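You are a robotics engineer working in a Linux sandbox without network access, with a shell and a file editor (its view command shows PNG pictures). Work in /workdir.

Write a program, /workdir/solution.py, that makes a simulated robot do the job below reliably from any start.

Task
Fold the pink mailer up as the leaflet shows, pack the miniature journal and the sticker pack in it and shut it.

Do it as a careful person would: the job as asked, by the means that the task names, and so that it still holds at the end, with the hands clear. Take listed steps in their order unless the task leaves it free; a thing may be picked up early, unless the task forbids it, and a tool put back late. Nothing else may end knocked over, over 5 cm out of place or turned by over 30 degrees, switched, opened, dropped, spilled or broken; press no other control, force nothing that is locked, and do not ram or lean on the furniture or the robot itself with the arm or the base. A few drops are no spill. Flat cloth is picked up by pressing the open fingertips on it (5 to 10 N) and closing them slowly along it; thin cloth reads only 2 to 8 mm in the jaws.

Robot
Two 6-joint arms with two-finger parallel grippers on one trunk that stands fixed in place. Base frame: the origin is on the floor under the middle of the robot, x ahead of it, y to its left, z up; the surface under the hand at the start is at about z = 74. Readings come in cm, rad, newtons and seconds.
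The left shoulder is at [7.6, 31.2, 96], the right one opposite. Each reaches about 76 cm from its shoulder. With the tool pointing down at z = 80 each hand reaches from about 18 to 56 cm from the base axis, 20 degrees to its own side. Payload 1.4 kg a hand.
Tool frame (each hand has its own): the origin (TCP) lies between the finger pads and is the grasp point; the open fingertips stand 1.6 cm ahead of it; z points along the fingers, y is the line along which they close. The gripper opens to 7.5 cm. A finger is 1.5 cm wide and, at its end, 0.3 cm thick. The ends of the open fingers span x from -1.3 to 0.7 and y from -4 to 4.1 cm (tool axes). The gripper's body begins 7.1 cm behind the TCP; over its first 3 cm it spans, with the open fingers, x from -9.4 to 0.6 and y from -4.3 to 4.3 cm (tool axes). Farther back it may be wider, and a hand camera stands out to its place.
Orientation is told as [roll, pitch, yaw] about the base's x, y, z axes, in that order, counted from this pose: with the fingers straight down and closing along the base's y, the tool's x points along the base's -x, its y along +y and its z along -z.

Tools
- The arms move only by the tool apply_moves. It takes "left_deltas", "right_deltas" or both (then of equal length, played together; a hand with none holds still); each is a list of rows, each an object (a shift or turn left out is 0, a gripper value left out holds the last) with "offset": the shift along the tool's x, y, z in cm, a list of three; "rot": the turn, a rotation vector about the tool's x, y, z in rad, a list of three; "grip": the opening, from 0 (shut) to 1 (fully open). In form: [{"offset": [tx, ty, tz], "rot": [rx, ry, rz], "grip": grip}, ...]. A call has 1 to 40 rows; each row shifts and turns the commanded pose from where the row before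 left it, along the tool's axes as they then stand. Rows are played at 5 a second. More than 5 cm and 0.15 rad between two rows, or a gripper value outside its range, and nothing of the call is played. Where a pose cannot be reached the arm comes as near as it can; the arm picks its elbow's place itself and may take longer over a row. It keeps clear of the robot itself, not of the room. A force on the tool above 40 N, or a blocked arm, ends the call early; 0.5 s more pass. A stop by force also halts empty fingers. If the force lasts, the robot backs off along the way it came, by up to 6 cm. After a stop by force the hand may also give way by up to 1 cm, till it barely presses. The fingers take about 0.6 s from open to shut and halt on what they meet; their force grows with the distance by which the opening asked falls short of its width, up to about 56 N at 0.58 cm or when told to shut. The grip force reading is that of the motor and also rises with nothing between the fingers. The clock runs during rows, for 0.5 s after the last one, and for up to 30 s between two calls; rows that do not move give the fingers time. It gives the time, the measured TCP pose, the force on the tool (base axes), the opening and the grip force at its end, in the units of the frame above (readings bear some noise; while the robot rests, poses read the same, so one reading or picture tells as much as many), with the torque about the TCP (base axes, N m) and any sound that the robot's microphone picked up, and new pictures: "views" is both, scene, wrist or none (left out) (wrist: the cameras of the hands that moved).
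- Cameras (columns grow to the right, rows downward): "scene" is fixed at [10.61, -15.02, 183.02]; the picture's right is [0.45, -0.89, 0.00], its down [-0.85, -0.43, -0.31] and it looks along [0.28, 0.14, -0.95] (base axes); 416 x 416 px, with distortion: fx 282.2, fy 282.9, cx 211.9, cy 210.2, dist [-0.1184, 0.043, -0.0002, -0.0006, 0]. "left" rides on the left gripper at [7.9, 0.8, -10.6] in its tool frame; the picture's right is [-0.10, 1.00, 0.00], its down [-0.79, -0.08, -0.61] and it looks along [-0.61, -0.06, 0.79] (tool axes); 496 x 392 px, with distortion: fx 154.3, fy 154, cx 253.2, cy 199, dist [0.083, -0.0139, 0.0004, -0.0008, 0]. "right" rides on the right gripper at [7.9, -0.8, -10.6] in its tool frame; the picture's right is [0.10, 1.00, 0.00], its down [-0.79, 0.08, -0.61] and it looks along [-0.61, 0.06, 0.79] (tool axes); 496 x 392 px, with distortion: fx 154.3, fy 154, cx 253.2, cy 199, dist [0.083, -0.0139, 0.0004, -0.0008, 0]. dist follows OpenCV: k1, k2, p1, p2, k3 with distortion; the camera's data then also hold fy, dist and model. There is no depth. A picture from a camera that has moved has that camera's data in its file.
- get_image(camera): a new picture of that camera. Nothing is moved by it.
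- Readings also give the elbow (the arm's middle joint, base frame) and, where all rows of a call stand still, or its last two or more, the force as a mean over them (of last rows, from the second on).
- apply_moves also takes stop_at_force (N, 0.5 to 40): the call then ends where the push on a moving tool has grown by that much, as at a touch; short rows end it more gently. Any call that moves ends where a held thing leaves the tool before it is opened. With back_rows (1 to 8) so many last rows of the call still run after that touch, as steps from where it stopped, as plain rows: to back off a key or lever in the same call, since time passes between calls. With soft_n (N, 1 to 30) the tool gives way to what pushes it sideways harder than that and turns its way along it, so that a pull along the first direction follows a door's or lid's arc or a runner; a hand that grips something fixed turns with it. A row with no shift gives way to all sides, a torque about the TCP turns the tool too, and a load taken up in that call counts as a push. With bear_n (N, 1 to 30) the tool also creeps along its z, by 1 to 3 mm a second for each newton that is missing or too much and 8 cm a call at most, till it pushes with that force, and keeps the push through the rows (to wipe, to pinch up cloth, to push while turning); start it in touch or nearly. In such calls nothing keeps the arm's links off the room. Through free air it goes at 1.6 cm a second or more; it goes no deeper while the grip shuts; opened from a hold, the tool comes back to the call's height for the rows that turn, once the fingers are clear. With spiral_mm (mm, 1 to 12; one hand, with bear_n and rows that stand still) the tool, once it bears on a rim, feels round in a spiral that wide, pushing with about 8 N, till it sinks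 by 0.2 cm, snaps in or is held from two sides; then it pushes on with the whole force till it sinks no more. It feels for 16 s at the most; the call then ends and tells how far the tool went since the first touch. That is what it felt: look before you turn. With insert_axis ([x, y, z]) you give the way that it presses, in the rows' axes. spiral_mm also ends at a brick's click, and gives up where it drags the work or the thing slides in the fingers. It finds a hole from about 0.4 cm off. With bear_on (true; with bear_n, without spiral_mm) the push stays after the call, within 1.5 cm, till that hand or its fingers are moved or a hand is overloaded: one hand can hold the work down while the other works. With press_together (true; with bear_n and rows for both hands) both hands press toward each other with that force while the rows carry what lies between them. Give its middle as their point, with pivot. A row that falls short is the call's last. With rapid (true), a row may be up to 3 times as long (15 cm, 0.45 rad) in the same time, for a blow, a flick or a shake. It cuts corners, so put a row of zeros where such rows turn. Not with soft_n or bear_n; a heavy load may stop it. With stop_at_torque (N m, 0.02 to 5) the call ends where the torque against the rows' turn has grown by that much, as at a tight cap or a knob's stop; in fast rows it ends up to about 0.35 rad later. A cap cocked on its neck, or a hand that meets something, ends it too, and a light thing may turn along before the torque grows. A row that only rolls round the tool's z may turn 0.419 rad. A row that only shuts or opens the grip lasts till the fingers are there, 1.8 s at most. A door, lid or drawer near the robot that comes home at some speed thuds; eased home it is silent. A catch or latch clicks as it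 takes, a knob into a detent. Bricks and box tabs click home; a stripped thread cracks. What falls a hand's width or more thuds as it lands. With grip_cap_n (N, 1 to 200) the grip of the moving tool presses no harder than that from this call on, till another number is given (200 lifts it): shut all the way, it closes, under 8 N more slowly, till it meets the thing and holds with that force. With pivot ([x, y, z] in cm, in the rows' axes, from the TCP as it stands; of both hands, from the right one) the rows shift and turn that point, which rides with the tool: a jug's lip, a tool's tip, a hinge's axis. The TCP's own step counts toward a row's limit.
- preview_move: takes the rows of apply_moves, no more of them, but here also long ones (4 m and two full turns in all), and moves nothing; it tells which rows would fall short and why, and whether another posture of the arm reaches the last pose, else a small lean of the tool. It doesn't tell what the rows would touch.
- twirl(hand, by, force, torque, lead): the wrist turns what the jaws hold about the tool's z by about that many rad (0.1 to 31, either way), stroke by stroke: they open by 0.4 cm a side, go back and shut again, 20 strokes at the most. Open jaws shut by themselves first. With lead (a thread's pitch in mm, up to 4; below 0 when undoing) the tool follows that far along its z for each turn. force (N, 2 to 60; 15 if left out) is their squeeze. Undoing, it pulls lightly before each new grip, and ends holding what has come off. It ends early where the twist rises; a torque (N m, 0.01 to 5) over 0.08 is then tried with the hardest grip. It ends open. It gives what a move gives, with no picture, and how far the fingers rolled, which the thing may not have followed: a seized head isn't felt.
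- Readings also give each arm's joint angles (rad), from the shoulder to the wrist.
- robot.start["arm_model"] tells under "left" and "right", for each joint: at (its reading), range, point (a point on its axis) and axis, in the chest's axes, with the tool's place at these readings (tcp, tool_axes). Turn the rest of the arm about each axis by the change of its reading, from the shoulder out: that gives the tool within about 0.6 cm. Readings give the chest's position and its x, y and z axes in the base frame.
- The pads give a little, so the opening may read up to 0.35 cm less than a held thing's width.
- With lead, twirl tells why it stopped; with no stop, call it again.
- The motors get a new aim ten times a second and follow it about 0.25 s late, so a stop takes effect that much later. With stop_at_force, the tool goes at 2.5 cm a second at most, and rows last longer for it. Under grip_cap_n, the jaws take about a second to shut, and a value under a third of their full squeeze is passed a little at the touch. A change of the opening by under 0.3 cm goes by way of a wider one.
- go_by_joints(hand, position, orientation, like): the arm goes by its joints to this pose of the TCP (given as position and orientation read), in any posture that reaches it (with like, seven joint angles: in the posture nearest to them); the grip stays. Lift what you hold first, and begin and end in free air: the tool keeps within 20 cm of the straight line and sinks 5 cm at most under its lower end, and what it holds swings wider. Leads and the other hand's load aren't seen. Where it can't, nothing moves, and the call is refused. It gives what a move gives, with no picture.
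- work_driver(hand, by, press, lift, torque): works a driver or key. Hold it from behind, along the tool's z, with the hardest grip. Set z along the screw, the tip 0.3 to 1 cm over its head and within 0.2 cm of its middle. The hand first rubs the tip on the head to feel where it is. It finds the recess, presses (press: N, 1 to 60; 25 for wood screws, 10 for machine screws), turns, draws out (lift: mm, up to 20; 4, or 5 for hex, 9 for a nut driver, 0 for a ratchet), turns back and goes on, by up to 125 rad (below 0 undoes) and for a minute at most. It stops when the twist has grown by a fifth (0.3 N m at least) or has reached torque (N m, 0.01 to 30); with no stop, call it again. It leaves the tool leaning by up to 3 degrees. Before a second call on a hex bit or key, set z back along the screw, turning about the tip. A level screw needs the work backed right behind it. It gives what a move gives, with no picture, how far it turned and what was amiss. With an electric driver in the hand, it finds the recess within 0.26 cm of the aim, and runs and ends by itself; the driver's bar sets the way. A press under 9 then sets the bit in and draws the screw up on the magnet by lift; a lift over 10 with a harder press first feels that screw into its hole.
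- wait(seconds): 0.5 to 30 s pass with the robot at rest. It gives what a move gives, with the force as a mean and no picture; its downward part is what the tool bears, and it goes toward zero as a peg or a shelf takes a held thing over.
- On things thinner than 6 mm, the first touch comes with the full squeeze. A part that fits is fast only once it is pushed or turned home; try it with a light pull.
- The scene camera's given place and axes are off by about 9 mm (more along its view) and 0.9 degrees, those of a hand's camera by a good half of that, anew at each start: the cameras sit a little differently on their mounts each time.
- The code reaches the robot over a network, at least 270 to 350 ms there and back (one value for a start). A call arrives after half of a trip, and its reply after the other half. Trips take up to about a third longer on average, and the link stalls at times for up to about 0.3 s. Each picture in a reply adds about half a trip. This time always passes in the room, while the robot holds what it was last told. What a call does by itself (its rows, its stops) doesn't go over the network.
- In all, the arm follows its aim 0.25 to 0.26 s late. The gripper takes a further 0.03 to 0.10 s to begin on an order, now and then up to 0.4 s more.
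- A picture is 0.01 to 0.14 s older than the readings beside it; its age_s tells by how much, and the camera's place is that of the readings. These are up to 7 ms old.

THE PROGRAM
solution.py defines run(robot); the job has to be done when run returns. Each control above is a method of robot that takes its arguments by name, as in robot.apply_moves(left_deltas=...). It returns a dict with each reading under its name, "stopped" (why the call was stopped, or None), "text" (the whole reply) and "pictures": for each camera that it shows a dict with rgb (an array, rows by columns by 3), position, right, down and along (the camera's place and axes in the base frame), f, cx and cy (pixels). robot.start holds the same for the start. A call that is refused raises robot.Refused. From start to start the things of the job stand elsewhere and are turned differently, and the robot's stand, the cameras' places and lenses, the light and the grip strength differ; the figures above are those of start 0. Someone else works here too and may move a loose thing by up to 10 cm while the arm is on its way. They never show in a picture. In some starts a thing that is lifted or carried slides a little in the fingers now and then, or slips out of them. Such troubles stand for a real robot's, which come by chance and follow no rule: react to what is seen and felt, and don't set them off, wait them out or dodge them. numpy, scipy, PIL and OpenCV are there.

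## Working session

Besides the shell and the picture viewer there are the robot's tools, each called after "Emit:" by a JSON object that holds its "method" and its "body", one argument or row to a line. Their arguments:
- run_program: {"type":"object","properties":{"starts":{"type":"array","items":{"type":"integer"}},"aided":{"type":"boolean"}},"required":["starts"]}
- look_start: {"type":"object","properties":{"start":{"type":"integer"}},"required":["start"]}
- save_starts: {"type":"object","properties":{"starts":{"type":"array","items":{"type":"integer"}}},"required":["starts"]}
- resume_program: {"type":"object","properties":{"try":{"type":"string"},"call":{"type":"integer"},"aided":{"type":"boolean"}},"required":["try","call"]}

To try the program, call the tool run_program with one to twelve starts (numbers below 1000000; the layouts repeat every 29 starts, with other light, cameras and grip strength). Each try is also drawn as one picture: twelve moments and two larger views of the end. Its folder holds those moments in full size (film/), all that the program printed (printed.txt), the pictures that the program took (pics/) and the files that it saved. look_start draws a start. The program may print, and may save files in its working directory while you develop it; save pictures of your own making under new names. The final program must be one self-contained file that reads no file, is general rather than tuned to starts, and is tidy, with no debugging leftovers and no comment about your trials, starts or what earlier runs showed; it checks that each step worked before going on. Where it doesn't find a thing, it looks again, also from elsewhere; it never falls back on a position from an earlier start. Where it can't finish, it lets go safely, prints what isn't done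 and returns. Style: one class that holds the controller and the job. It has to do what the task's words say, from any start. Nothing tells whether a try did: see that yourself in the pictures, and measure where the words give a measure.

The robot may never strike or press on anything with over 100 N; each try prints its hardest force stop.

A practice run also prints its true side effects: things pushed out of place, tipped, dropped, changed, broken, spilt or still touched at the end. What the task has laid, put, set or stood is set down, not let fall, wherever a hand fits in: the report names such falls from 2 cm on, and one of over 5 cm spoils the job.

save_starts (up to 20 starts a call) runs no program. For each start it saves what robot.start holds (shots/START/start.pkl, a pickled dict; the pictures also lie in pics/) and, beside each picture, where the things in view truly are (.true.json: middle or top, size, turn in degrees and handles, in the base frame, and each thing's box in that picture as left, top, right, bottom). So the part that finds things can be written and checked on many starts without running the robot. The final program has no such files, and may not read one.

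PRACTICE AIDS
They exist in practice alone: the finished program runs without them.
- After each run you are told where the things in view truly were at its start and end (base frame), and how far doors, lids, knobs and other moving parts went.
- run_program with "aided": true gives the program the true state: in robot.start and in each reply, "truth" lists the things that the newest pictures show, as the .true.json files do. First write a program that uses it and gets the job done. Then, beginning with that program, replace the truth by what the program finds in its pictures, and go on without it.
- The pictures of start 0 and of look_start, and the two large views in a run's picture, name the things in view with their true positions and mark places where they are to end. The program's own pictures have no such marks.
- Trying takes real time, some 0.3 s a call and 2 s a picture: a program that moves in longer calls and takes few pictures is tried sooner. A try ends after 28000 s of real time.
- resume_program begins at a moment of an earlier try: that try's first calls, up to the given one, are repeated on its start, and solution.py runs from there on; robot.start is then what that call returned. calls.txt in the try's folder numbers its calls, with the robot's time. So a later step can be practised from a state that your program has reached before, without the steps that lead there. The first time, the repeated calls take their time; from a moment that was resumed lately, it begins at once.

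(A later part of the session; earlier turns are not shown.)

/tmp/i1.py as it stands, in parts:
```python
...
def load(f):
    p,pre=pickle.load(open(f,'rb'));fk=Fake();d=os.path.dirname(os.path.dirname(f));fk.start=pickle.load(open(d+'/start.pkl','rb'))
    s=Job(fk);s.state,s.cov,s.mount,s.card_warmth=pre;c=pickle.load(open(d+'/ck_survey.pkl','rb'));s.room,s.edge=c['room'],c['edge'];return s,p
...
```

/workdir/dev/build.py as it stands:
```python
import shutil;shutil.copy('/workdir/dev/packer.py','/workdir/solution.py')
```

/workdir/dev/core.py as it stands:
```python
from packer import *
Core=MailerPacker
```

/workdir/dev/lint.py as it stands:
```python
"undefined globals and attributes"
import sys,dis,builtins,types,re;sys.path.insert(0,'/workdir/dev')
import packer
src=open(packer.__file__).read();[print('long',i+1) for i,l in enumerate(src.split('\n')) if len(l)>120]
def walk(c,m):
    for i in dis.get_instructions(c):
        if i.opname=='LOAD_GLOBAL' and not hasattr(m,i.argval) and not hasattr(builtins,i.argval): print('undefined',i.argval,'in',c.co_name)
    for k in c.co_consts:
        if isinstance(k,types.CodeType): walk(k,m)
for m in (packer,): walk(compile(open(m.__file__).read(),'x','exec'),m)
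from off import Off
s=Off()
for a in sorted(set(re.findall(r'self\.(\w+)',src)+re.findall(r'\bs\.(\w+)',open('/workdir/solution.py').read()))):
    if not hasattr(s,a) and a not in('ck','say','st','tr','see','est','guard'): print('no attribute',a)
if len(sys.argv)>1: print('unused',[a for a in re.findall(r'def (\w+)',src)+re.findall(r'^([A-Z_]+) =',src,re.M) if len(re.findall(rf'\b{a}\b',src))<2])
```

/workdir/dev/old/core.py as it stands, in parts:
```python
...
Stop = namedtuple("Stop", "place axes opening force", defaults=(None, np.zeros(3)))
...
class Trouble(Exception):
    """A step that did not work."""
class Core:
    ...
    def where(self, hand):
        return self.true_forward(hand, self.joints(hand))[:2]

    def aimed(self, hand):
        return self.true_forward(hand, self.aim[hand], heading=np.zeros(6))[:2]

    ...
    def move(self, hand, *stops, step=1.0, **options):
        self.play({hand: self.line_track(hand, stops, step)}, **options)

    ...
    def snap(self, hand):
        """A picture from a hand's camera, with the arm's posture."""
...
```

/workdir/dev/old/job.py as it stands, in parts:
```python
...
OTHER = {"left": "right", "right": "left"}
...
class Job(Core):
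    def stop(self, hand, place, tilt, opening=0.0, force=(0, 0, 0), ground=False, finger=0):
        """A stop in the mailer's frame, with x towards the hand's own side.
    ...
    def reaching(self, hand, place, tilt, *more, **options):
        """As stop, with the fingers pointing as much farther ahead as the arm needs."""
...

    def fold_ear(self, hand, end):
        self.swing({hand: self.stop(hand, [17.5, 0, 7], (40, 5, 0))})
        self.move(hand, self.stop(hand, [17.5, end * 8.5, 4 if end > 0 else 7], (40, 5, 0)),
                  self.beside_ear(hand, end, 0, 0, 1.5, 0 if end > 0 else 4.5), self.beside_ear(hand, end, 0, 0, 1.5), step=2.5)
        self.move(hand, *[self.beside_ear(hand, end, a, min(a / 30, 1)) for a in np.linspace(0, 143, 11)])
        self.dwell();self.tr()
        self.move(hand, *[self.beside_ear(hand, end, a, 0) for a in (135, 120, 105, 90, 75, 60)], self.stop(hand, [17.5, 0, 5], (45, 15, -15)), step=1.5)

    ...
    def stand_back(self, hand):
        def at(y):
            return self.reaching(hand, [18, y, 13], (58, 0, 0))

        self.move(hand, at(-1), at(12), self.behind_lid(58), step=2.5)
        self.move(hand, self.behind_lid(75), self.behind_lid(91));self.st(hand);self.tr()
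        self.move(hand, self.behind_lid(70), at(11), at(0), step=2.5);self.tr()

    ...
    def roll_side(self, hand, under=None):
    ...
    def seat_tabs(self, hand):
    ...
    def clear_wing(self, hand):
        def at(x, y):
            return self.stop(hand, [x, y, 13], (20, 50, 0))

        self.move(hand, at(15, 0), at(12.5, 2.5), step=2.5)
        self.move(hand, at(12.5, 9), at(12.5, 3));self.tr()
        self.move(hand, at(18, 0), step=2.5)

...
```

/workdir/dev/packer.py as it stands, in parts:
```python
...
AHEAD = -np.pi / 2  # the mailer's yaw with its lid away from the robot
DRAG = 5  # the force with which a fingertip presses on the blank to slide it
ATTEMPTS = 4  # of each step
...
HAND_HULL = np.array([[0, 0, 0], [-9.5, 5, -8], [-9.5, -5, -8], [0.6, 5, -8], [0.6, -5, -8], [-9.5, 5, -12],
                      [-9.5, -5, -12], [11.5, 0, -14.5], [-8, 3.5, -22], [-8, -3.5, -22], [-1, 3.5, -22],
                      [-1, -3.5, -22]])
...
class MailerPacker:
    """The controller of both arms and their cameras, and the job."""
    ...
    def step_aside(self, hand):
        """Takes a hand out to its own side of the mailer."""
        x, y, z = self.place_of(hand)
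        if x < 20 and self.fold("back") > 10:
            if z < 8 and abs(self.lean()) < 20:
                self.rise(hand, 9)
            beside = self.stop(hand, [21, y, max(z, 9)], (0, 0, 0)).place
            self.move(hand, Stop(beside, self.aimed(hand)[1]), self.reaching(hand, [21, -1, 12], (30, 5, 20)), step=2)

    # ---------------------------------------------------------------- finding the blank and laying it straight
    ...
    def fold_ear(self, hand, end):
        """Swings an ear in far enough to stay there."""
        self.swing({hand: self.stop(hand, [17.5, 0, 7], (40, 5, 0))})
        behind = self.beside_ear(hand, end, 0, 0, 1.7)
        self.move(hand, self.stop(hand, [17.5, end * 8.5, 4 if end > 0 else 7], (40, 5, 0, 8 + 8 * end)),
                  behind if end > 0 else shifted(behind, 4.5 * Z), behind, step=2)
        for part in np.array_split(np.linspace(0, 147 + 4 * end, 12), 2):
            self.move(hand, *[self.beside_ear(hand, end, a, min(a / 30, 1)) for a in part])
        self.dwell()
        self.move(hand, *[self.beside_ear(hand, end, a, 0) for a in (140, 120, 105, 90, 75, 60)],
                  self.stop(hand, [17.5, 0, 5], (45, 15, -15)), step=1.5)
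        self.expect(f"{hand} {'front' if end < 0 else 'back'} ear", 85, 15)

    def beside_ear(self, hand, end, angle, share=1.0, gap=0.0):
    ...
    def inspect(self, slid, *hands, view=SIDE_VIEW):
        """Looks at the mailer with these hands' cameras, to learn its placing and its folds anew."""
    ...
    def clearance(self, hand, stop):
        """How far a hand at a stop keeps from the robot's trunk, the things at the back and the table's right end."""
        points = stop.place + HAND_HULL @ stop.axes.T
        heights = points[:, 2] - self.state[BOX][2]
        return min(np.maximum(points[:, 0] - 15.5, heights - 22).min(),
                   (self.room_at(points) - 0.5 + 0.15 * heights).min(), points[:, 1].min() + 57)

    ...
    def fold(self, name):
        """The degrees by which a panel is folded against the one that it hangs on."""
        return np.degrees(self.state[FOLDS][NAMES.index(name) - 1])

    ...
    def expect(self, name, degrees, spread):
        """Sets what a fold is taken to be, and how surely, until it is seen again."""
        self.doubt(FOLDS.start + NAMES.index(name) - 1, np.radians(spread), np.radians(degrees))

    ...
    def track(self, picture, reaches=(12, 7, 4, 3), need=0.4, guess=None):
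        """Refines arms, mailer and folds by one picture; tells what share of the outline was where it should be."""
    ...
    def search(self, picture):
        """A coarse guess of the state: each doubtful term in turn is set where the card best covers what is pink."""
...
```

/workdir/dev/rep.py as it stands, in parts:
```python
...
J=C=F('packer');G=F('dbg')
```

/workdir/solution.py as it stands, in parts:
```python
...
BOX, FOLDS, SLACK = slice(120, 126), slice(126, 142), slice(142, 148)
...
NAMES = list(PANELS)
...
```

Emit:
{"method": "resume_program", "body": {
  "try": "110_start140",
  "call": 254
}}

```text
start 140: the program ran to its end; ended at 623 s after 0 calls; force stops 0; side effects: none; picture: runs/116_start140/film.png
truly, at the start (base frame, cm): pink mailer middle [46.6, 14.2, 74.1], turned -157.0 degrees; miniature journal middle [43.5, 35.7, 74.9], turned -124.0 degrees; pink mailer inside top [46.8, 13.8, 74.3], turned -157.0 degrees; sticker pack middle [41.0, -27.1, 74.8], turned 163.0 degrees; pink mailer right inner wall middle [28.9, 6.6, 74.1], turned to -0.0 degrees (shut 90.0, open 0.0); pink mailer right back ear middle [38.9, 1.4, 74.1], turned to 0.0 degrees (shut 90.0, open 0.0); pink mailer right wall top middle [31.9, 7.9, 74.1], turned to -0.0 degrees (shut 90.0, open 0.0); pink mailer right lid wing middle [43.6, -6.3, 74.1], turned to 0.0 degrees (shut 90.0, open 0.0); pink mailer right outer wall middle [34.9, 9.2, 74.1], turned to -0.0 degrees (shut 90.0, open 0.0); pink mailer right front ear middle [32.1, 17.5, 74.1], turned to -0.0 degrees (shut 90.0, open 0.0); pink mailer back wall middle [50.1, 6.1, 74.1], turned to -0.0 degrees (shut 90.0, open 0.0); pink mailer lid middle [53.5, -1.9, 74.1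], turned to -0.0 degrees (shut 90.0, open 0.0); pink mailer tuck flap middle [56.8, -9.6, 74.1], turned to -0.0 degrees (shut 90.0, open 0.0); pink mailer front wall middle [43.2, 22.3, 74.1], turned to 0.0 degrees (shut 90.0, open 0.0); pink mailer left lid wing middle [63.6, 2.2, 74.1], turned to 0.0 degrees (shut 90.0, open 0.0); pink mailer left back ear middle [61.2, 10.9, 74.1], turned to 0.0 degrees (shut 90.0, open 0.0)
truly, at the end (base frame, cm): pink mailer middle [40.0, -3.5, 74.1], turned -91.0 degrees; miniature journal middle [42.7, 44.2, 74.9], turned -88.0 degrees; pink mailer inside top [40.4, -3.6, 74.3], turned -91.0 degrees; sticker pack middle [43.0, -41.4, 74.8], turned 89.0 degrees; pink mailer left wall top middle [40.3, 10.3, 78.9], turned to 17.5 degrees (shut 90.0, open 0.0); pink mailer left inner wall middle [40.3, 8.6, 81.4], turned to 63.7 degrees (shut 90.0, open 0.0); pink mailer left front ear middle [36.6, 6.3, 77.2], turned to 83.6 degrees (shut 90.0, open 0.0); pink mailer left outer wall middle [40.3, 8.3, 76.4], turned to 48.4 degrees (shut 90.0, open 0.0); pink mailer left back ear middle [45.3, 6.9, 77.7], turned to 65.0 degrees (shut 90.0, open 0.0); pink mailer right inner wall middle [39.5, -22.9, 74.3], turned to -0.0 degrees (shut 90.0, open 0.0); pink mailer right front ear middle [33.4, -15.5, 76.9], turned to -0.4 degrees (shut 90.0, open 0.0); pink mailer right wall top middle [39.6, -19.6, 74.2], turned to 0.8 degrees (shut 90.0, open 0.0); pink mailer right lid wing middle [51.0, -14.7, 84.6], turned to 0.4 degrees (shut 90.0, open 0.0); pink mailer left lid wing middle [51.1, 7.0, 84.8], turned to 13.1 degrees (shut 90.0, open 0.0); pink mailer front wall middle [33.7, -3.4, 77.1], turned to 83.6 degrees (shut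 90.0, open 0.0); pink mailer right outer wall middle [39.7, -16.3, 74.2], turned to 0.4 degrees (shut 90.0, open 0.0)
truly, parts that move: pink mailer right inner wall turns from 90 (shut) to 0 (open) degrees: -0 at the start, -0 to -0 on the way, -0 at the end; pink mailer right back ear turns from 90 (shut) to 0 (open) degrees: 0 at the start, -0.8 to 0 on the way, -0.8 at the end; pink mailer right wall top turns from 90 (shut) to 0 (open) degrees: -0 at the start, -0 to 0.8 on the way, 0.8 at the end; pink mailer right lid wing turns from 90 (shut) to 0 (open) degrees: 0 at the start, 0 to 0.4 on the way, 0.4 at the end; pink mailer right outer wall turns from 90 (shut) to 0 (open) degrees: -0 at the start, -0 to 0.4 on the way, 0.4 at the end; pink mailer right front ear turns from 90 (shut) to 0 (open) degrees: -0 at the start, -0.4 to -0 on the way, -0.4 at the end; pink mailer back wall turns from 90 (shut) to 0 (open) degrees: -0 at the start, -0 to 62.4 on the way, 62.4 at the end; pink mailer lid turns from 90 (shut) to 0 (open) degrees: -0 at the start, -0.1 to -0 on the way, -0.1 at the end
None {}
left [32.32, 17.13, 83.47] [0.031, -0.868, -0.098] 0.0 41.3 [0.646, -0.099, 0.0, 2.789, -0.323, 2.007, 0.38]
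right [36.25, -26.92, 93.96] [0.412, -0.258, 0.381] 0.0 41.8 [-0.089, 0.236, 0.0, 1.754, 1.122, 1.089, -0.517]
```

Emit:
{"method": "resume_program", "body": {
  "try": "110_start140",
  "call": 255
}}

```text
start 140: the program ran to its end; ended at 624 s after 0 calls; force stops 0; side effects: none; picture: runs/117_start140/film.png
truly, at the start (base frame, cm): pink mailer middle [46.6, 14.2, 74.1], turned -157.0 degrees; miniature journal middle [43.5, 35.7, 74.9], turned -124.0 degrees; pink mailer inside top [46.8, 13.8, 74.3], turned -157.0 degrees; sticker pack middle [41.0, -27.1, 74.8], turned 163.0 degrees; pink mailer right inner wall middle [28.9, 6.6, 74.1], turned to -0.0 degrees (shut 90.0, open 0.0); pink mailer right back ear middle [38.9, 1.4, 74.1], turned to 0.0 degrees (shut 90.0, open 0.0); pink mailer right wall top middle [31.9, 7.9, 74.1], turned to -0.0 degrees (shut 90.0, open 0.0); pink mailer right lid wing middle [43.6, -6.3, 74.1], turned to 0.0 degrees (shut 90.0, open 0.0); pink mailer right outer wall middle [34.9, 9.2, 74.1], turned to -0.0 degrees (shut 90.0, open 0.0); pink mailer right front ear middle [32.1, 17.5, 74.1], turned to -0.0 degrees (shut 90.0, open 0.0); pink mailer back wall middle [50.1, 6.1, 74.1], turned to -0.0 degrees (shut 90.0, open 0.0); pink mailer lid middle [53.5, -1.9, 74.1], turned to -0.0 degrees (shut 90.0, open 0.0); pink mailer tuck flap middle [56.8, -9.6, 74.1], turned to -0.0 degrees (shut 90.0, open 0.0); pink mailer front wall middle [43.2, 22.3, 74.1], turned to 0.0 degrees (shut 90.0, open 0.0); pink mailer left lid wing middle [63.6, 2.2, 74.1], turned to 0.0 degrees (shut 90.0, open 0.0); pink mailer left back ear middle [61.2, 10.9, 74.1], turned to 0.0 degrees (shut 90.0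, open 0.0)
truly, at the end (base frame, cm): pink mailer middle [40.0, -3.5, 74.1], turned -91.0 degrees; miniature journal middle [42.7, 44.2, 74.9], turned -88.0 degrees; pink mailer inside top [40.4, -3.6, 74.3], turned -91.0 degrees; sticker pack middle [43.0, -41.4, 74.8], turned 89.0 degrees; pink mailer left wall top middle [40.3, 10.3, 78.9], turned to 17.5 degrees (shut 90.0, open 0.0); pink mailer left inner wall middle [40.3, 8.6, 81.4], turned to 63.7 degrees (shut 90.0, open 0.0); pink mailer left front ear middle [36.6, 6.3, 77.2], turned to 83.6 degrees (shut 90.0, open 0.0); pink mailer left outer wall middle [40.3, 8.3, 76.4], turned to 48.4 degrees (shut 90.0, open 0.0); pink mailer left back ear middle [45.3, 6.9, 77.7], turned to 65.0 degrees (shut 90.0, open 0.0); pink mailer right inner wall middle [39.5, -22.9, 74.3], turned to -0.0 degrees (shut 90.0, open 0.0); pink mailer right front ear middle [33.4, -15.5, 76.9], turned to -0.4 degrees (shut 90.0, open 0.0); pink mailer right lid wing middle [51.0, -14.7, 84.6], turned to 0.4 degrees (shut 90.0, open 0.0); pink mailer right wall top middle [39.6, -19.6, 74.2], turned to 0.8 degrees (shut 90.0, open 0.0); pink mailer left lid wing middle [51.1, 7.0, 84.8], turned to 13.1 degrees (shut 90.0, open 0.0); pink mailer front wall middle [33.7, -3.4, 77.1], turned to 83.6 degrees (shut 90.0, open 0.0); pink mailer right outer wall middle [39.7, -16.3, 74.2], turned to 0.4 degrees (shut 90.0, open 0.0)
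truly, parts that move: pink mailer right inner wall turns from 90 (shut) to 0 (open) degrees: -0 at the start, -0 to -0 on the way, -0 at the end; pink mailer right back ear turns from 90 (shut) to 0 (open) degrees: 0 at the start, 0 to 0 on the way, 0 at the end; pink mailer right wall top turns from 90 (shut) to 0 (open) degrees: -0 at the start, -0 to 0.8 on the way, 0.8 at the end; pink mailer right lid wing turns from 90 (shut) to 0 (open) degrees: 0 at the start, 0 to 0.4 on the way, 0.4 at the end; pink mailer right outer wall turns from 90 (shut) to 0 (open) degrees: -0 at the start, -0 to 0.4 on the way, 0.4 at the end; pink mailer right front ear turns from 90 (shut) to 0 (open) degrees: -0 at the start, -0.4 to -0 on the way, -0.4 at the end; pink mailer back wall turns from 90 (shut) to 0 (open) degrees: -0 at the start, -0 to -0 on the way, -0 at the end; pink mailer lid turns from 90 (shut) to 0 (open) degrees: -0 at the start, -0 to -0 on the way, -0 at the end
None {'left hand out of reach, approached as far as the arm can': "row 1 (row 1: the arm would meet the robot's body; short by 2.5 cm and 0.087 rad)"}
left [32.32, 17.13, 83.47] [0.031, -0.868, -0.098] 0.0 41.3 [0.646, -0.099, 0.0, 2.789, -0.323, 2.007, 0.38]
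right [36.24, -26.93, 94.04] [0.412, -0.26, 0.381] 0.0 41.8 [-0.089, 0.232, 0.0, 1.754, 1.122, 1.089, -0.517]
```

```bash
cd /workdir; python3 dev/build.py
```

```text
(no output)
```

```bash
cd /workdir; cat > dev/ears.py <<'E'
import os; os.environ['OMP_NUM_THREADS']='1';os.environ['OPENBLAS_NUM_THREADS']='1'
import sys; sys.path.insert(0,'/workdir/dev')
import pickle,glob,re,numpy as np,types
from packer import *
from multiprocessing import Pool
SP=float(sys.argv[1])
def one(d):
    try: L=open(d+'/log.txt').read().split('\n');st=pickle.load(open(d+'/start.pkl','rb'))
    except Exception: return ''
    if 'arm_model' not in st: return ''
    s=MailerPacker(types.SimpleNamespace(start=st));out=[]
    T=[i for i,l in enumerate(L) if ' track glance' in l]
    for a,b in zip(T,T[1:]):
        if sum('fold_ear' in l for l in L[a:b])>=10:
            for i,tag in ((a,'flat'),(b,'in')):
                n=int(re.match(r'\[(\d+)\]',L[i])[1])
                try: p,pre=pickle.load(open(f'{d}/ov/{n:04d}.pkl','rb'))
                except Exception: continue
                s.state,s.cov,s.mount,s.card_warmth=pre[0].copy(),pre[1].astype(float),pre[2],pre[3];h=p['hand']
                if tag=='in': s.track(p,guess=s.search(p));old=s.state.copy();s.state,s.cov=pre[0].copy(),pre[1].astype(float)
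                E=[h+' front ear',h+' back ear']
                for e in E: s.expect(e,85,SP)
                s.expect('back',80,8 if h=='left' else 3);s.expect(h+' wing',10,15)
                r=s.track(p,guess=s.search(p))
                out.append(f"{h[0]}{tag} {r:.2f} {s.fold(E[0]):3.0f} {s.fold(E[1]):3.0f}"+(f" d{np.abs(s.state-old)[120:122].max():.2f}" if tag=='in' else ''))
    return d[5:].ljust(13)+' | '.join(out)+'\n' if out else ''
print(''.join(Pool(8).map(one,sorted(sum((glob.glob('runs/'+g+'_start*') for g in sys.argv[2:]),[])))))
E
time python3 dev/ears.py 30 '10[4568]'; grep -h "hold_side:65[34]\|hold_front:641" runs/108_*/log.txt | grep -o "hold_[a-z]*:[0-9]* .([^)]*) e([^)]*)" | awk '{print $1,$5,$6,$7}' | sort | paste - - - -
```

```text
104_start112 lflat 0.70  85  -1 | lin 0.84  85  85 d0.00 | rflat 0.79  85  -1 | rin 0.89  85  85 d0.00
104_start113 lflat 0.63  85  -0 | lin 0.82  85  85 d0.01 | rflat 0.77  85   0 | rin 0.92  85  85 d0.01
104_start114 lflat 0.59  85  85 | lin 0.84  85  85 d0.01 | rflat 0.82  85  -0 | rin 0.93  85  85 d0.00
104_start115 lflat 0.73  85  -1 | lin 0.88  85  85 d0.02 | rflat 0.79  85   0 | rin 0.93  85  85 d0.01
104_start116 lflat 0.68  85   1 | lin 0.81  85  85 d0.00 | rflat 0.78  85   0 | rin 0.90  85  85 d0.00
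104_start117 lflat 0.70  85   1 | lin 0.86  85  85 d0.00 | rflat 0.79  85   0 | rin 0.90  85  85 d0.01
104_start118 lflat 0.67  85   0 | lin 0.77  85  85 d0.00 | rflat 0.76  85   0 | rin 0.90  85  85 d0.01
104_start119 lflat 0.70  85  -0 | lin 0.85  85  85 d0.01 | rflat 0.78  85   1 | rin 0.91  85  85 d0.02
105_start114 lflat 0.58  85  85 | lin 0.85  85  85 d0.01
105_start120 lflat 0.76  85  -0 | lin 0.91  85  85 d0.00 | rflat 0.81  85   1 | rin 0.91  85  85 d0.00
105_start121 lflat 0.67  85  -2 | lin 0.81  85  85 d0.03 | rflat 0.79  85  -1 | rin 0.96  85  85 d0.00
105_start122 lflat 0.71  85   1 | lin 0.86  85  85 d0.00 | rflat 0.81  85  -0 | rin 0.89  85  85 d0.00
105_start123 lflat 0.75  85   1 | lin 0.88  85  85 d0.00 | rflat 0.78  85  -0 | rin 0.90  85  85 d0.01
105_start124 lflat 0.77  85  -0 | lin 0.90  85  85 d0.00 | rflat 0.76  85   0 | rin 0.92  85  85 d0.00
105_start125 lflat 0.73  85  -1 | lin 0.86  85  85 d0.00 | rflat 0.80  85   0 | rin 0.95  85  85 d0.00
105_start126 lflat 0.70  85  -0 | lin 0.90  85  85 d0.00 | rflat 0.78  85  -0 | rin 0.93  85  85 d0.01
105_start127 lflat 0.72  85   0 | lin 0.83  85  85 d0.00 | rflat 0.77  85   0 | rin 0.90  85  85 d0.00
105_start128 lflat 0.69  85  -1 | lin 0.88  85  85 d0.00 | rflat 0.80  85  -0 | rin 0.91  85  85 d0.00
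106_start103 lflat 0.72  85  -0 | lin 0.87  85  85 d0.01 | rflat 0.79  85   0 | rin 0.86  85  85 d0.01
106_start105 lflat 0.59  85  85 | lin 0.92  85  85 d0.00 | rflat 0.76  85   1 | rin 0.91  85  85 d0.01
106_start112 lflat 0.69  85  -0 | lin 0.84  85  85 d0.01 | rflat 0.79  85  -0 | rin 0.90  85  85 d0.01
106_start114 lflat 0.53  85  85 | lin 0.84  85  85 d0.03 | rflat 0.80  85  -1 | rin 0.90  85  85 d0.00
106_start124 lflat 0.72  85  -0 | lin 0.88  85  85 d0.01 | rflat 0.79  85   0 | rin 0.92  85  85 d0.01
106_start126 lflat 0.70  85  -0 | lin 0.82  85  85 d0.01 | rflat 0.79  85   0 | rin 0.91  85  85 d0.00
106_start15  lflat 0.74  85   0 | lin 0.87  85  85 d0.00 | rflat 0.77  85   0 | rin 0.92  85  85 d0.01
106_start16  lflat 0.60  85  85 | lin 0.90  85  85 d0.01
106_start17  lflat 0.74  85  -0 | lin 0.89  85  85 d0.00 | rflat 0.77  85  -0 | rin 0.91  85  85 d0.00
106_start19  lflat 0.73  85  -1 | lin 0.83  85  85 d0.00 | rflat 0.79  85  -1 | rin 0.93  85  85 d0.01
108_start114 lflat 0.58  85  85 | lin 0.81  85  85 d0.17 | rflat 0.79  85  -0 | rin 0.90  85  85 d0.00
108_start124 lflat 0.72  85   0 | lin 0.93  85  85 d0.00 | rflat 0.76  85   0 | rin 0.90  85  85 d0.01
108_start129 lflat 0.65  85   0 | lin 0.80  85  85 d0.00 | rflat 0.77  85   0 | rin 0.90  85  85 d0.00
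108_start130 lflat 0.57  85  85 | lin 0.86  85  85 d0.00 | rflat 0.72  85   0 | rin 0.93  85  85 d0.00
108_start131 lflat 0.69  85  -0 | lin 0.83  85  85 d0.00 | rflat 0.77  85   1 | rin 0.91  85  85 d0.01
108_start132 lflat 0.67  85  -1 | lin 0.83  85  85 d0.00 | rflat 0.77  85   0 | rin 0.89  85  85 d0.01
108_start133 lflat 0.72  85  -1 | lin 0.89  85  85 d0.01 | rflat 0.79  85  -0 | rin 0.91  85  85 d0.03
108_start134 lflat 0.75  85  -0 | lin 0.88  85  85 d0.00 | rflat 0.78  85   0 | rin 0.92  85  85 d0.00
108_start135 lflat 0.70  85   0 | lin 0.86  85  85 d0.00 | rflat 0.79  85  -0 | rin 0.88  85  85 d0.01
108_start16  lflat 0.59  85  85 | lin 0.88  85  85 d0.01 | rflat 0.79  85   1 | rin 0.90  85  85 d0.00

hold_front:641 e(-0.0 -0.2 -0.4)	hold_front:641 e(-0.1 -0.4 -0.3)	hold_front:641 e(-0.1 -0.4 -0.4)	hold_front:641 e(-0.1 -0.5 -0.4)
hold_front:641 e(-0.1 -0.6 -0.3)	hold_front:641 e(-0.1 0.1 -0.4)	hold_front:641 e(-0.2 -0.3 -0.4)	hold_front:641 e(-0.2 -0.3 -0.4)
hold_front:641 e(-0.2 -0.5 -0.4)	hold_front:641 e(-0.3 -0.4 -0.4)	hold_front:641 e(-0.3 -0.5 -0.4)	hold_front:641 e(-0.4 -0.4 -0.5)
hold_front:641 e(0.1 -0.3 -0.3)	hold_front:641 e(0.1 -0.6 -0.4)	hold_front:641 e(0.3 -0.2 -0.2)	hold_front:641 e(0.3 -0.6 -0.5)
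hold_front:641 e(0.4 -0.6 -0.3)	hold_front:641 e(0.4 -0.6 -0.4)	hold_front:641 e(0.5 -0.7 -0.3)	hold_front:641 e(0.5 -0.7 -0.6)
hold_front:641 e(0.6 -0.7 -0.5)	hold_front:641 e(0.7 -0.7 -0.5)	hold_side:653 e(-0.0 -0.2 -0.4)	hold_side:653 e(0.1 -0.2 -0.3)
hold_side:653 e(0.4 -0.1 -0.2)	hold_side:653 e(0.4 -0.4 -0.2)	hold_side:653 e(0.5 -0.1 -0.3)	hold_side:653 e(0.6 -0.1 -0.2)
hold_side:653 e(0.7 -0.2 -0.2)			
real	0m58.124s
user	1m52.751s
sys	0m0.677s
```

```bash
cd /workdir; python3 -c "
import cv2,numpy as np
im=[cv2.imread(f'runs/108_start16/ov/{n}l.jpg') for n in ('0222','0236')]
cv2.imwrite('dev/v.jpg',cv2.resize(np.hstack(im),None,fx=.75,fy=.75))"
```

```text
(no output)
```

View /workdir/dev/v.jpg

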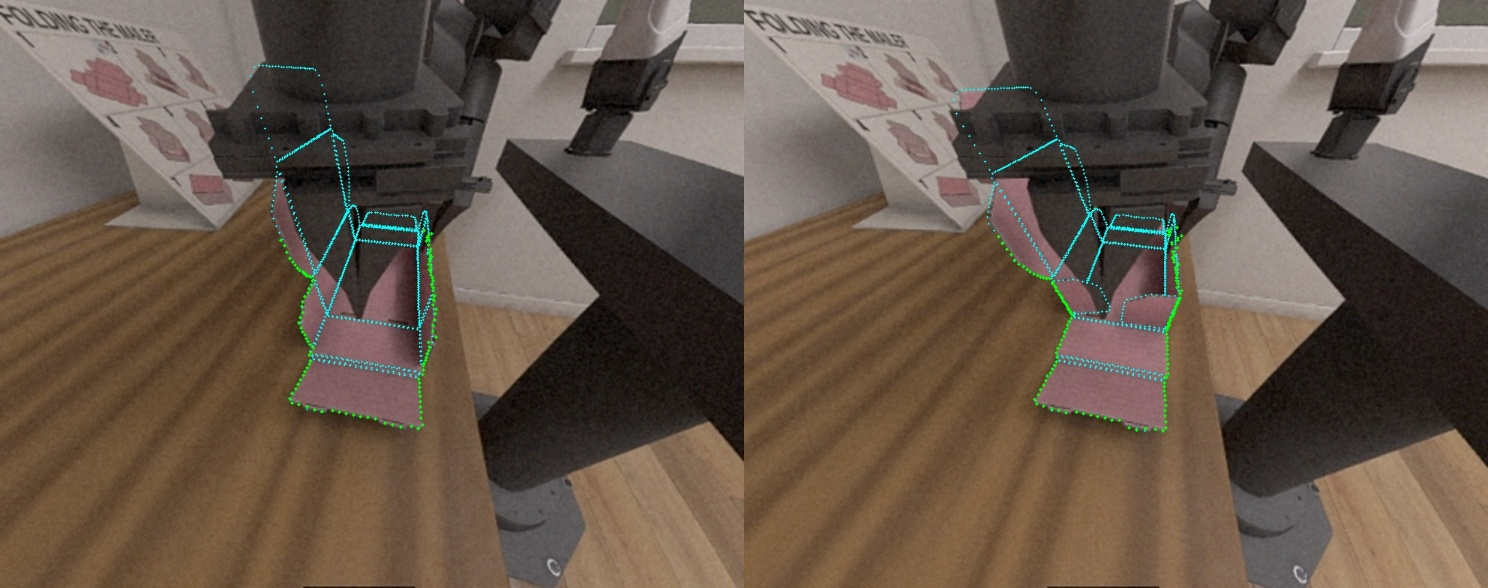

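```bash
cd /workdir; cmp solution.py dev/packer_110.py && echo clean; python3 - <<'E'
t=open('dev/ears.py').read()
a=t.index("                out.append(");b=t.index("    return d[5:]")
t=t[:a]+'''                g=[]
                for e in E:
                    o=s.state.copy();o[FOLDS][NAMES.index(e)-1]=0.05
                    g.append(s.track(p,need=1,guess=o)-s.track(p,need=1))
                out.append((h[0]+tag,*g,r))
    return out
R=sum([list(x) for x in Pool(8).map(one,sorted(sum((glob.glob('runs/'+g+'_start*') for g in sys.argv[2:]),[])))],[])
np.set_printoptions(precision=3,suppress=True,linewidth=200)
for k in ('lflat','lin','rflat','rin'):
    A=np.array([r[1:] for r in R if r[0]==k])
    for j,n in enumerate(('front','back','share')): print(k,len(A),n,np.percentile(A[:,j],[0,3,10,50,90,97,100]))
'''
open('dev/ears2.py','w').write(t)
E
time python3 dev/ears2.py 15 '10[4568]' '09[0-7]'
```

```text
clean
lflat 69 front [0.111 0.115 0.133 0.159 0.18  0.19  0.196]
lflat 69 back [0.11  0.133 0.145 0.164 0.174 0.18  0.204]
lflat 69 share [0.51  0.517 0.523 0.567 0.596 0.609 0.634]
lin 69 front [-0.009 -0.002 -0.001  0.018  0.038  0.046  0.055]
lin 69 back [-0.027 -0.014 -0.007  0.     0.007  0.007  0.014]
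lin 69 share [0.773 0.793 0.808 0.858 0.906 0.921 0.941]
rflat 68 front [0.088 0.116 0.132 0.158 0.175 0.183 0.188]
rflat 68 back [0.028 0.104 0.143 0.16  0.172 0.178 0.185]
rflat 68 share [0.571 0.578 0.594 0.626 0.651 0.669 0.675]
rin 68 front [-0.001  0.012  0.013  0.026  0.035  0.044  0.052]
rin 68 back [-0.007 -0.007 -0.007  0.     0.     0.007  0.008]
rin 68 share [0.863 0.877 0.889 0.909 0.929 0.95  0.971]
real	2m21.172s
user	4m35.256s
sys	0m1.249s
```

```bash
cd /workdir; python3 - <<'E'
import pickle,glob,re,numpy as np,collections,itertools
np.set_printoptions(precision=2,suppress=True,linewidth=200)
S=collections.defaultdict(list)
for d in sorted(glob.glob('runs/10[4-8]_start*')+glob.glob('runs/09[0-7]_start*')):
    try: C=pickle.load(open(d+'/calls.pkl','rb'));L=open(d+'/log.txt').read().split('\n')
    except Exception as e: continue
    if not L[1].startswith(('[0]','[1]','[2]')): continue
    M=[(int(m[1]),m[2],m[3]) for l in L if (m:=re.match(r'\[(\d+)\] \. (\w+):\d+ ([LR])\(',l))]
    prev=None
    for k,g in itertools.groupby(M,key=lambda m:m[1]):
        g=list(g)
        if k in('fold_ear','stand_back','clear_wing','roll_side') and g[-1][0]<=len(C):
            h={'L':'right','R':'left'}[g[-1][2]]
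            v=np.subtract(C[g[-1][0]-1][2][h+'_position'],C[prev-1][2][h+'_position']);S[k,h].append([np.linalg.norm(v),v[2]])
        prev=g[-1][0]
for k,v in S.items(): v=np.array(v);print(k,len(v),np.percentile(v[:,0],[50,90,97,100]),np.percentile(v[:,1],[0,50,100]))
E
sed -n 802,1090p dev/packer.py
```

```text
('fold_ear', 'right') 75 [0.15 0.25 0.27 0.39] [-0.1  -0.02  0.02]
('stand_back', 'right') 75 [0.03 0.06 0.07 0.09] [-0.03  0.    0.02]
('roll_side', 'right') 86 [0.23 0.4  0.49 0.61] [-0.06 -0.01  0.03]
('fold_ear', 'left') 73 [0.12 0.22 0.29 0.35] [-0.06 -0.01  0.03]
('roll_side', 'left') 83 [0.33 0.53 0.62 0.65] [-0.26 -0.09  0.01]

    def put_aside(self, hand, name):
        """Moves an item out of the space that the blank and the hands need."""
        goal = np.array([self.bench[0] + 3, max(-self.bench[1] * SIDE[hand], 0) * -SIDE[hand] - 42 * SIDE[hand], AHEAD])
        placing, sweep = self.pick(hand, name, (0, 15, 30, 42, -15, -28), self.pull_item)
        goal = max((goal + Z * flip for flip in (0, 0.5, -0.5, np.pi)),
                   key=lambda end: min(self.in_reach(hand, self.at_item(end, sweep, 6, 0)), 0.1))
        self.carry(hand, placing, goal, sweep)
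        self.touch_down(hand, self.at_item(goal, sweep, -0.2, 0), -0.1)
        self.release(hand, FULL_OPENING)
        self.items[name] = goal
        self.rise(hand, 8)

    def pack(self, hand, name):
        """Lays an item into its half of the tray, with the hand leaning away from the lid."""
        def placing(x, y):
            return np.r_[self.stop(hand, [x, y, 0], (0, 0, 0)).place[:2], self.state[BOX][5]]

        spot = 5.8 - ITEMS[name][0] / 2, 0.3
        self.centre_tray()
        if self.failures and self.lies_inside(hand, name):
            return
        start, sweep = self.pick(hand, name, (35,), self.put_aside)
        self.carry(hand, start, placing(19, -1), sweep)
        self.items[name] = placing(19, -1)
        self.inspect(1, OTHER[hand])
        self.move(hand, *[self.at_item(placing(x, y), sweep, 7.8, 0) for x, y in ((16, -1), (6, -1), spot)], step=2)
        self.move(hand, self.at_item(placing(*spot), sweep, 3, 0))
        self.settle(hand, tolerance=0.2)
        self.move(hand, self.at_item(placing(*spot), sweep, 0.1, 0), step=0.4)
        self.release(hand, self.width(hand) + 0.8)
        self.rise(hand, 12)
        if not self.lies_inside(hand, name):
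            raise Trouble(f"the {name} is not seen inside the mailer")

    def lies_inside(self, hand, name):
        """Looks whether an item is in the tray."""
        self.move(hand, self.stop(hand, [4, -2, 16], (0, 0, 0, 22), FULL_OPENING), step=2.5)
        cells = self.item_cells(self.snap(hand), name)
        self.move(hand, self.stop(hand, [18, -3, 14], (5, 0, 20, 15)), step=2.5)
        local = (cells - self.state[BOX][:2]) @ self.box_pose()[1][:2, :2]
        return len(cells) * CELL ** 2 > 5 and np.all(np.abs(local.mean(0)) < [9, 6])

    def pick(self, hand, name, sweeps, fetch):
        """Grasps an item across its width; tells the placing and the sweep of the grasp."""
        for _ in range(7):
            grasp = self.best_grasp(hand, self.seek_item(hand, name), sweeps)
            if grasp is None:
                fetch(hand, name)
                continue
            placing, sweep = grasp
            self.swing({hand: self.at_item(placing, sweep, 6, FULL_OPENING)})
            sight = self.find_item(self.snap(hand), name)
            if sight is None or sight[1] > 0.6:
                continue
            self.items[name], change = sight[0], sight[0] - placing
            change[2] = (change[2] + np.pi / 2) % np.pi - np.pi / 2
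            if np.linalg.norm(change * [1, 1, 8]) > 3:
                continue
            placing = placing + change
            self.move(hand, self.at_item(placing, sweep, 3, FULL_OPENING))
            self.settle(hand, tolerance=0.25)
            self.touch_down(hand, self.at_item(placing, sweep, -0.8, FULL_OPENING), 0.15)
            self.grip(hand, 0, grip_cap_n=25)
            if abs(self.width(hand) - ITEMS[name][0] + 0.1) < 0.45:
                self.carrying = hand
                return placing, sweep
            self.release(hand, FULL_OPENING)
            self.rise(hand, 6)
        raise Trouble(f"the {name} could not be grasped")

    def seek_item(self, hand, name):
        """Looks for an item where it was last seen, then all over the table."""
        spots = [self.items[name][:2]] if name in self.items else []
        least = 23 - self.state[BOX][1] * SIDE[hand] if self.fold("back") > 20 else -2
        for x, y in spots + [(x, -y * SIDE[hand]) for x, y in ((45, 35), (45, 12), (30, 35), (60, 25), (42, -4))]:
            sights = []
            for sideways in (0, 7):
                aside = max(min(-y * SIDE[hand], 42) + sideways, least)
                forward = np.clip(1.5 * (x - 48), 0, 30)
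                view = self.over(hand, [np.clip(x - 1, 28, 44), -aside * SIDE[hand], 14], (5, forward, 0))
                self.swing({hand: self.stretched(hand, view)})
                if sight := self.find_item(self.snap(hand), name):
                    sights.append(sight)
                    x, y, _ = sight[0]
                if sight is None or sight[1] < 0.45:
                    break
            placing, miss = min(sights, key=lambda sight: sight[1], default=(None, np.inf))
            if miss < 0.8:
                self.items[name] = placing
                return placing
        raise Trouble(f"the {name} is not to be seen lying flat")

    def best_grasp(self, hand, placing, sweeps):
        """The way round (as a placing) and the sweep at which a hand reaches an item best, or None."""
        grasps = [(placing + Z * flip, sweep) for flip in (0, np.pi) for sweep in sweeps]
        margins = [min(self.in_reach(hand, stop := self.at_item(*grasp, height, 0)), 0.3 - abs(grasp[1]) / 500,
                       self.clearance(hand, stop) / 20) for grasp in grasps for height in (0, 6)]
        margins = np.reshape(margins, (-1, 2)).min(1)
        return grasps[margins.argmax()] if margins.max() > 0 else None

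    def pull_item(self, hand, name):
        """Draws an item that cannot be grasped where it lies towards the arm, by a fingertip on its top."""
        spot, top = self.items[name][:2], ITEMS[name][2]
        way = [42, -34 * SIDE[hand]] - spot
        R = self.stretched(hand, self.over(hand, [*spot, top + 4], (5, 15, 0))).axes
        start = np.r_[spot, self.state[BOX][2] + top + 0.5]
        end, force = start + [*way, 0], np.r_[2 * unit(way), -5]
        self.swing({hand: Stop(start + 4 * Z, R, 0)})
        self.move(hand, Stop(start, R), Stop(start, R, 0, -5 * Z), Stop(start, R, 0, force), Stop(end, R, 0, force),
                  Stop(end, R), Stop(end + 5 * Z, R))
        self.items[name] = self.items[name] + [*way, 0]

    def carry(self, hand, start, goal, sweep):
        """Carries an item from one placing to another, just clear of the table."""
        start = np.r_[start[:2], np.unwrap([goal[2], start[2]])[1]]
        self.move(hand, self.at_item(start, sweep, 1.7, 0))
        self.move(hand, *[self.at_item(start + (goal - start) * u, sweep, 1.7, 0) for u in (0.5, 1)], step=1.5)

    def at_item(self, placing, sweep, height, opening):
        """A stop that grasps an item across its width, with the fingertips at a height over the table."""
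        R = turn(Z * placing[2]) @ tilted("right", (0, 0, 0, sweep))
        place = np.r_[placing[:2] + 0.5 * R[:2, 2], self.state[BOX][2] + height + 0.5 * abs(R[2, 0])]
        return Stop(place, R, opening)

    # ---------------------------------------------------------------- the lid

    def fold_tuck(self):
        """Bends the tuck flap forwards while the other hand holds the tray."""
        self.inspect(1, *HANDS)
        self.hold_front("left")
        self.inspect(1, "right", view=FRONT_VIEW)
        self.hold_tuck("right")
        self.expect("back", 84, 2)
        self.expect("lid", 0, 6)
        self.expect("tuck", 55, 20)
        self.move("right", *[self.on_tuck("right", *pose) for pose in ((-8, 30), (-14, 60), (-20, 85), (-24, 103))])
        self.dwell()
        self.move("right", self.on_tuck("right", -17, 80), self.on_tuck("right", -10, 58))
        self.let_go("left")
        self.move("left", self.stop("left", [18, -7, 10], (30, 5, 60)), step=2.5)
        self.leave_tuck("right")
        self.expect("tuck", 55, 12)
        self.check("tuck", 42, FRONT_VIEW)

    def hold_tuck(self, hand):
        """Grips the tuck flap from the side."""
        pose = self.lean(), self.fold("tuck")
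        self.swing({hand: self.stop(hand, [19, -1, 18], (25, 25, 60), 6)})
        self.move(hand, self.on_tuck(hand, *pose, 5, x=13, beyond=7), self.on_tuck(hand, *pose, 5), step=2)
        self.move(hand, self.on_tuck(hand, *pose, 2), self.on_tuck(hand, *pose))
        self.grip(hand, 0)
        if self.width(hand) < 0.08:
            raise Trouble("the tuck flap was missed")

    def leave_tuck(self, hand):
        """Lets go of the tuck flap, with the lid upright."""
        self.move(hand, self.on_tuck(hand, 0, 58), self.on_tuck(hand, 0, 58, 4), self.on_tuck(hand, 0, 58, 4))
        self.move(hand, self.on_tuck(hand, 0, 58, 4, x=12, beyond=7), self.on_tuck(hand, 0, 58, 4, x=18, beyond=7.5),
                  step=2)
        for name, degrees, spread in (("back", 85, 2), ("lid", 0, 5), ("tuck", 58, 3)):
            self.expect(name, degrees, spread)

    def on_tuck(self, hand, lean, bend, opening=0.0, force=0, x=5.8, beyond=3.3):
        """A stop with the jaws astride the tuck flap, for a lean of the lid and a bend of the flap."""
        y, z = self.on_lid(lean, 11.45, bend, beyond)
        return self.stop(hand, [x, y, z], (45, max(lean + bend, 0), 90), opening, -force * Z)

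    def fold_wing(self, hand):
        """Swings a wing in against the lid while the other hand holds the lid."""
        self.centre_tray()
        self.steady_lid(OTHER[hand])
        self.inspect(1, hand)
        self.swing({hand: self.stop(hand, [20, 0, 14], (45, 5, 10))})
        self.move(hand, self.beside_wing(hand, 0, 0, 2.5, 8), self.beside_wing(hand, 0, 0, 2.5), step=2.5)
        self.expect(hand + " wing", 88, 30)
        for part in ((0, 15, 30, 45), (60, 75, 90), (105, 120, 135, 150, 163)):
            self.move(hand, *[self.beside_wing(hand, a, min(a / 30, 1)) for a in part])
        self.dwell()
        self.move(hand, *[self.beside_wing(hand, a, 0) for a in (150, 135, 120, 100, 80, 60)],
                  self.stop(hand, [20, 0, 14], (45, 20, 0)), step=1.5)
        self.leave_tuck(OTHER[hand])
        self.check(hand + " wing", 80, FRONT_VIEW)

    def steady_lid(self, hand):
        """Holds the lid upright by the tuck flap, and so the tray down in its place."""
        self.hold_tuck(hand)
        for name, degrees, spread in (("back", 88, 2), ("lid", 2, 4), ("tuck", 58, 4)):
            self.expect(name, degrees, spread)
        self.move(hand, self.on_tuck(hand, 0, 58), self.on_tuck(hand, 0, 58, 0, 6), step=0.5)

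    def beside_wing(self, hand, angle, share=1.0, gap=0.0, radius=4.0):
        """A stop behind a wing of the lid at an angle, with a share of the force that bends it."""
        out, across = np.array([cos(angle), -sin(angle), 0]), np.array([-sin(angle), -cos(angle), 0])
        tilt = blend(angle, {0: (62, 0, 0, 18), 40: (58, 15, -10, 0), 70: (52, 40, -35, 0), 100: (42, 58, -55, 0),
                             140: (30, 60, -55, 0)})
        place = [8.7, *self.on_lid(self.lean() + 2 * cos(angle), 6.8)] + radius * out - gap * across
        return self.touching(self.stop(hand, place, tilt, 0, 2.3 * share * across), hand, across)

    def shut_lid(self):
        """Leads the tuck flap in behind the front wall and presses the lid home; the left hand braces the back wall."""
        self.centre_tray()
        if 15 < self.lean() < 70:
            self.raise_lid()
        way_in = self.stop("left", [21, 4, 9], (50, 0, 0)), self.brace(17, 2.5), self.brace(gap=1.5)
        self.move("left", *way_in, step=2)
        self.move("left", self.brace(gap=0.3), step=0.4)
        self.swing({"right": self.stop("right", [17, 1, 22], (25, 25, 60), 5)})
        if self.lean() < 70:
            self.bend_tuck()
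        else:
            self.move("right", self.over_lid(50, 20, 0), step=2)
        for pose in ((73, 20, 2), (76, 0, 2), (83, -3, 3), (90, -3, 7)):
            self.move("right", self.over_lid(*pose), step=0.5)
        self.move("left", self.brace(), *way_in[::-1], step=1.5)
        self.dwell()
        self.rise("right", 17)
        self.move("right", self.stop("right", [16, -3, 17], (15, 0, 80)), step=2.5)
        for name, degrees, spread in (("back", 88, 3), ("lid", 75, 25), ("tuck", 75, 15)):
            self.expect(name, degrees, spread)
        self.check("lid", 82, LID_VIEW)

    def bend_tuck(self):
        """Brings the lid down with its flap bent far enough to pass the front wall, making up for the hand's lag."""
        above, lag = self.round_corner(self.lean(), self.fold("tuck"), 4.3, 20, 1.3, off=1), np.zeros(3)
        self.move("right", shifted(above, 3 * Z), step=2)
        self.move("right", above)
        self.settle("right", 0.25)
        self.expect("lid", 40, 30)
        for back, *pose in SHUTTING:
            self.expect("back", back, 2)
            stop, brace = self.round_corner(*pose), self.brace(force=np.interp(pose[0], [0, 45], [0, 2.5]))
            for _ in range(3):
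                self.move_both({"right": [shifted(stop, lag)], "left": [brace]}, step=0.5)
                miss = stop.place - self.where("right")[0]
                lag = np.clip(lag + 0.7 * miss, -2, 2)
                if np.linalg.norm(miss) < 0.45:
                    break

    def raise_lid(self):
        """Stands the lid up again, by a finger under its flap, after the flap has missed the front wall."""
        def on_top(x, z, force=0):
            return self.stop("left", [x, -4.3, z], (55, 0, 0), 0, -force * Z)

        def under(lean, x=6, force=0):
            push = [0, force * cos(lean), force * sin(lean)]
            return self.reaching("right", [x, *self.on_lid(lean, 11.45, 75, 3.2)], (60, 20, 90), 0, push)

        lean = self.lean() + 4
        for name, degrees, spread in (("back", 87, 3), ("lid", 8, 15), ("tuck", 55, 12)):
            self.expect(name, degrees, spread)
        self.swing({"left": on_top(17, 10), "right": under(lean, 17)})
        self.move("left", on_top(9.1, 7.5), on_top(9.1, 6.2), on_top(9.1, 6.2, 14))
        self.move("right", under(lean), *[under(a, force=1.5) for a in np.linspace(lean - 15, -45, 6)])
        self.dwell()
        self.move("right", under(-20), under(0), under(15), under(15, 17), step=1.5)
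        self.move("left", on_top(9.1, 6.2), on_top(9.1, 8), on_top(17, 10))
        self.may_have_slid(2)
        self.fold_tuck()

    def round_corner(self, lean, bend, beyond, tilt, gap=0.0, force=(0, 0), off=0.0):
        """A stop for the right hand with one fingertip on the tuck flap and the other over the lid."""
        corner, jaws = self.on_lid(lean, 11.45), np.array([cos(tilt), sin(tilt)])
        normal, up = np.array([cos(lean + bend), sin(lean + bend)]), np.array([cos(lean), sin(lean)])
        tip = self.on_lid(lean, 11.45, bend, beyond) + (0.2 + off) * normal
        opening = gap + max((corner - tip) @ jaws + 0.2, ((corner - tip) @ up + 0.2) / (jaws @ up))
        return self.stop("right", [-3, *(tip + jaws * opening / 2)], (25, tilt, 90), opening, [0, *force])

    def over_lid(self, lean, tilt, force):
        """A stop for the right hand with one fingertip pressing on the lid."""
        push = [0, -force * cos(lean), -force * sin(lean)]
        return self.stop("right", [-3, *self.on_lid(lean, 9.3, -90, 0.4)], (25, tilt, 90), 3.7, push, finger=1)

    def brace(self, x=3.5, gap=0.0, force=0):
        """A stop for the left hand behind the back wall."""
        stop = self.stop("left", [x, 5.9 + 4 * cos(self.fold("back")) + gap, 4], (62, -8, 0), 0, -force * Y)
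        return self.touching(stop, "left", -Y)

    def on_lid(self, lean, along, bend=0, beyond=0):
        """The y and z of a spot along the lid, or beyond it on the tuck flap, with the lid leaning forwards."""
        back = self.fold("back")
        return (np.array([5.9 + 5.9 * cos(back), 0.15 + 5.9 * sin(back)]) + along * np.array([-sin(lean), cos(lean)])
                + beyond * np.array([-sin(lean + bend), cos(lean + bend)]))

    def lean(self):
        """The degrees by which the lid leans forwards from upright."""
        return self.fold("back") + self.fold("lid") - 90

    # ---------------------------------------------------------------- checks
```

```bash
cd /workdir/dev; python3 - <<'E'
from rep import *
J('''        self.inspect(1, hand)
        for end, name in ((-1, " front ear"), (1, " back ear")):
            if self.fold(hand + name) < 45:
                self.fold_ear(hand, end)
        self.expect("back", 80, 8 if hand == "left" else 3)
        self.expect(hand + " wing", 10, 15)
        self.inspect(0.7, hand)
        if hand == "left" and not self.fold("left outer") > 20:
            self.stand_back(hand)
        elif self.fold("right wing") > 12:
            self.clear_wing(hand)
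        self.roll_side(hand)
        self.seat_tabs(hand)
''','''        self.inspect(1, hand)
        self.expect("back", 80, 8 if hand == "left" else 3)
        self.expect(hand + " wing", 10, 15)
        self.fold_ears(hand)
        if hand == "left" and (self.fold("left outer") < 20 or self.fold("back") < 76):
            self.while_held(self.stand_back, hand)
        elif self.fold("right wing") > 12:
            self.while_held(self.clear_wing, hand)
        self.while_held(self.roll_side, hand)
        self.seat_tabs(hand)
''')
J('''    def fold_ear(self, hand, end):
''','''    def while_held(self, work, hand, *arguments):
        """Does some work with one hand, then feels whether the tray has stayed put in the other one."""
        holder = OTHER[hand]
        before = self.where(holder)[0]
        work(hand, *arguments)
        if np.linalg.norm(self.where(holder)[0] - before) > 1.3:
            raise Trouble(f"the tray has slid in the {holder} hand")

    def fold_ears(self, hand):
        """Folds those of a side's ears that stand out, and looks whether the card's outline still shows one."""
        ears = {ear: end for ear, end in ((hand + " front ear", -1), (hand + " back ear", 1)) if self.fold(ear) < 45}
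        for ear, end in ears.items():
            self.expect(ear, 10, 12)
            self.while_held(self.fold_ear, hand, end)
            self.expect(ear, 85, 15)
        self.inspect(0.7, hand)
        picture = self.snap(hand)
        for ear in ears:
            standing_out = self.state.copy()
            standing_out[FOLDS][NAMES.index(ear) - 1] = 0.05
            if self.track(picture, need=1, guess=standing_out) > self.track(picture, need=1) + 0.09:
                self.expect(ear, 10, 12)
        if any(self.fold(ear) < 45 for ear in ears):
            raise Trouble(f"one of the {hand} ears still stands out")

    def fold_ear(self, hand, end):
''')
J('''        self.expect(f"{hand} {'front' if end < 0 else 'back'} ear", 85, 15)
''','')
J('''        """Takes a hand out to its own side of the mailer."""''','''        """Takes a hand out to its own side of the mailer, well ahead of the robot's trunk."""''')
J('''            beside = self.stop(hand, [21, y, max(z, 9)], (0, 0, 0)).place
            self.move(hand, Stop(beside, self.aimed(hand)[1]), self.reaching(hand, [21, -1, 12], (30, 5, 20)), step=2)
''','''            beside, R = self.stop(hand, [21, y, max(z, 9)], (0, 0, 0)).place, self.aimed(hand)[1]
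            beside[0] = max(beside[0], TRUNK + 5 - min(HAND_HULL @ R[0]))
            self.move(hand, Stop(beside, R), self.reaching(hand, [21, -1, 12], (30, 5, 20)), step=2)
''')
J('''points[:, 0] - 15.5''','''points[:, 0] - TRUNK''')
J('''DRAG = 5  #''','''TRUNK = 15.5  # how far ahead of the base the robot's trunk reaches
DRAG = 5  #''')
E
cd ..; python3 dev/lint.py 1; cat dev/rep.py; ls -la dev/job.py dev/core.py; head -c 300 dev/job.py
```

```text
unused ['__init__', 'run']
class F:
    def __init__(s,n): s.f=f'/workdir/dev/{n}.py'
    def __call__(s,a,b):
        t=open(s.f).read();assert t.count(a)==1,(t.count(a),a);open(s.f,'w').write(t.replace(a,b))
J=C=F('packer');G=F('dbg')
-rw-r--r-- 1 agent agent 39 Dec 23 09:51 dev/core.py
-rw-r--r-- 1 agent agent 60 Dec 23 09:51 dev/job.py
from packer import *
import packer as core
Job=MailerPacker
```

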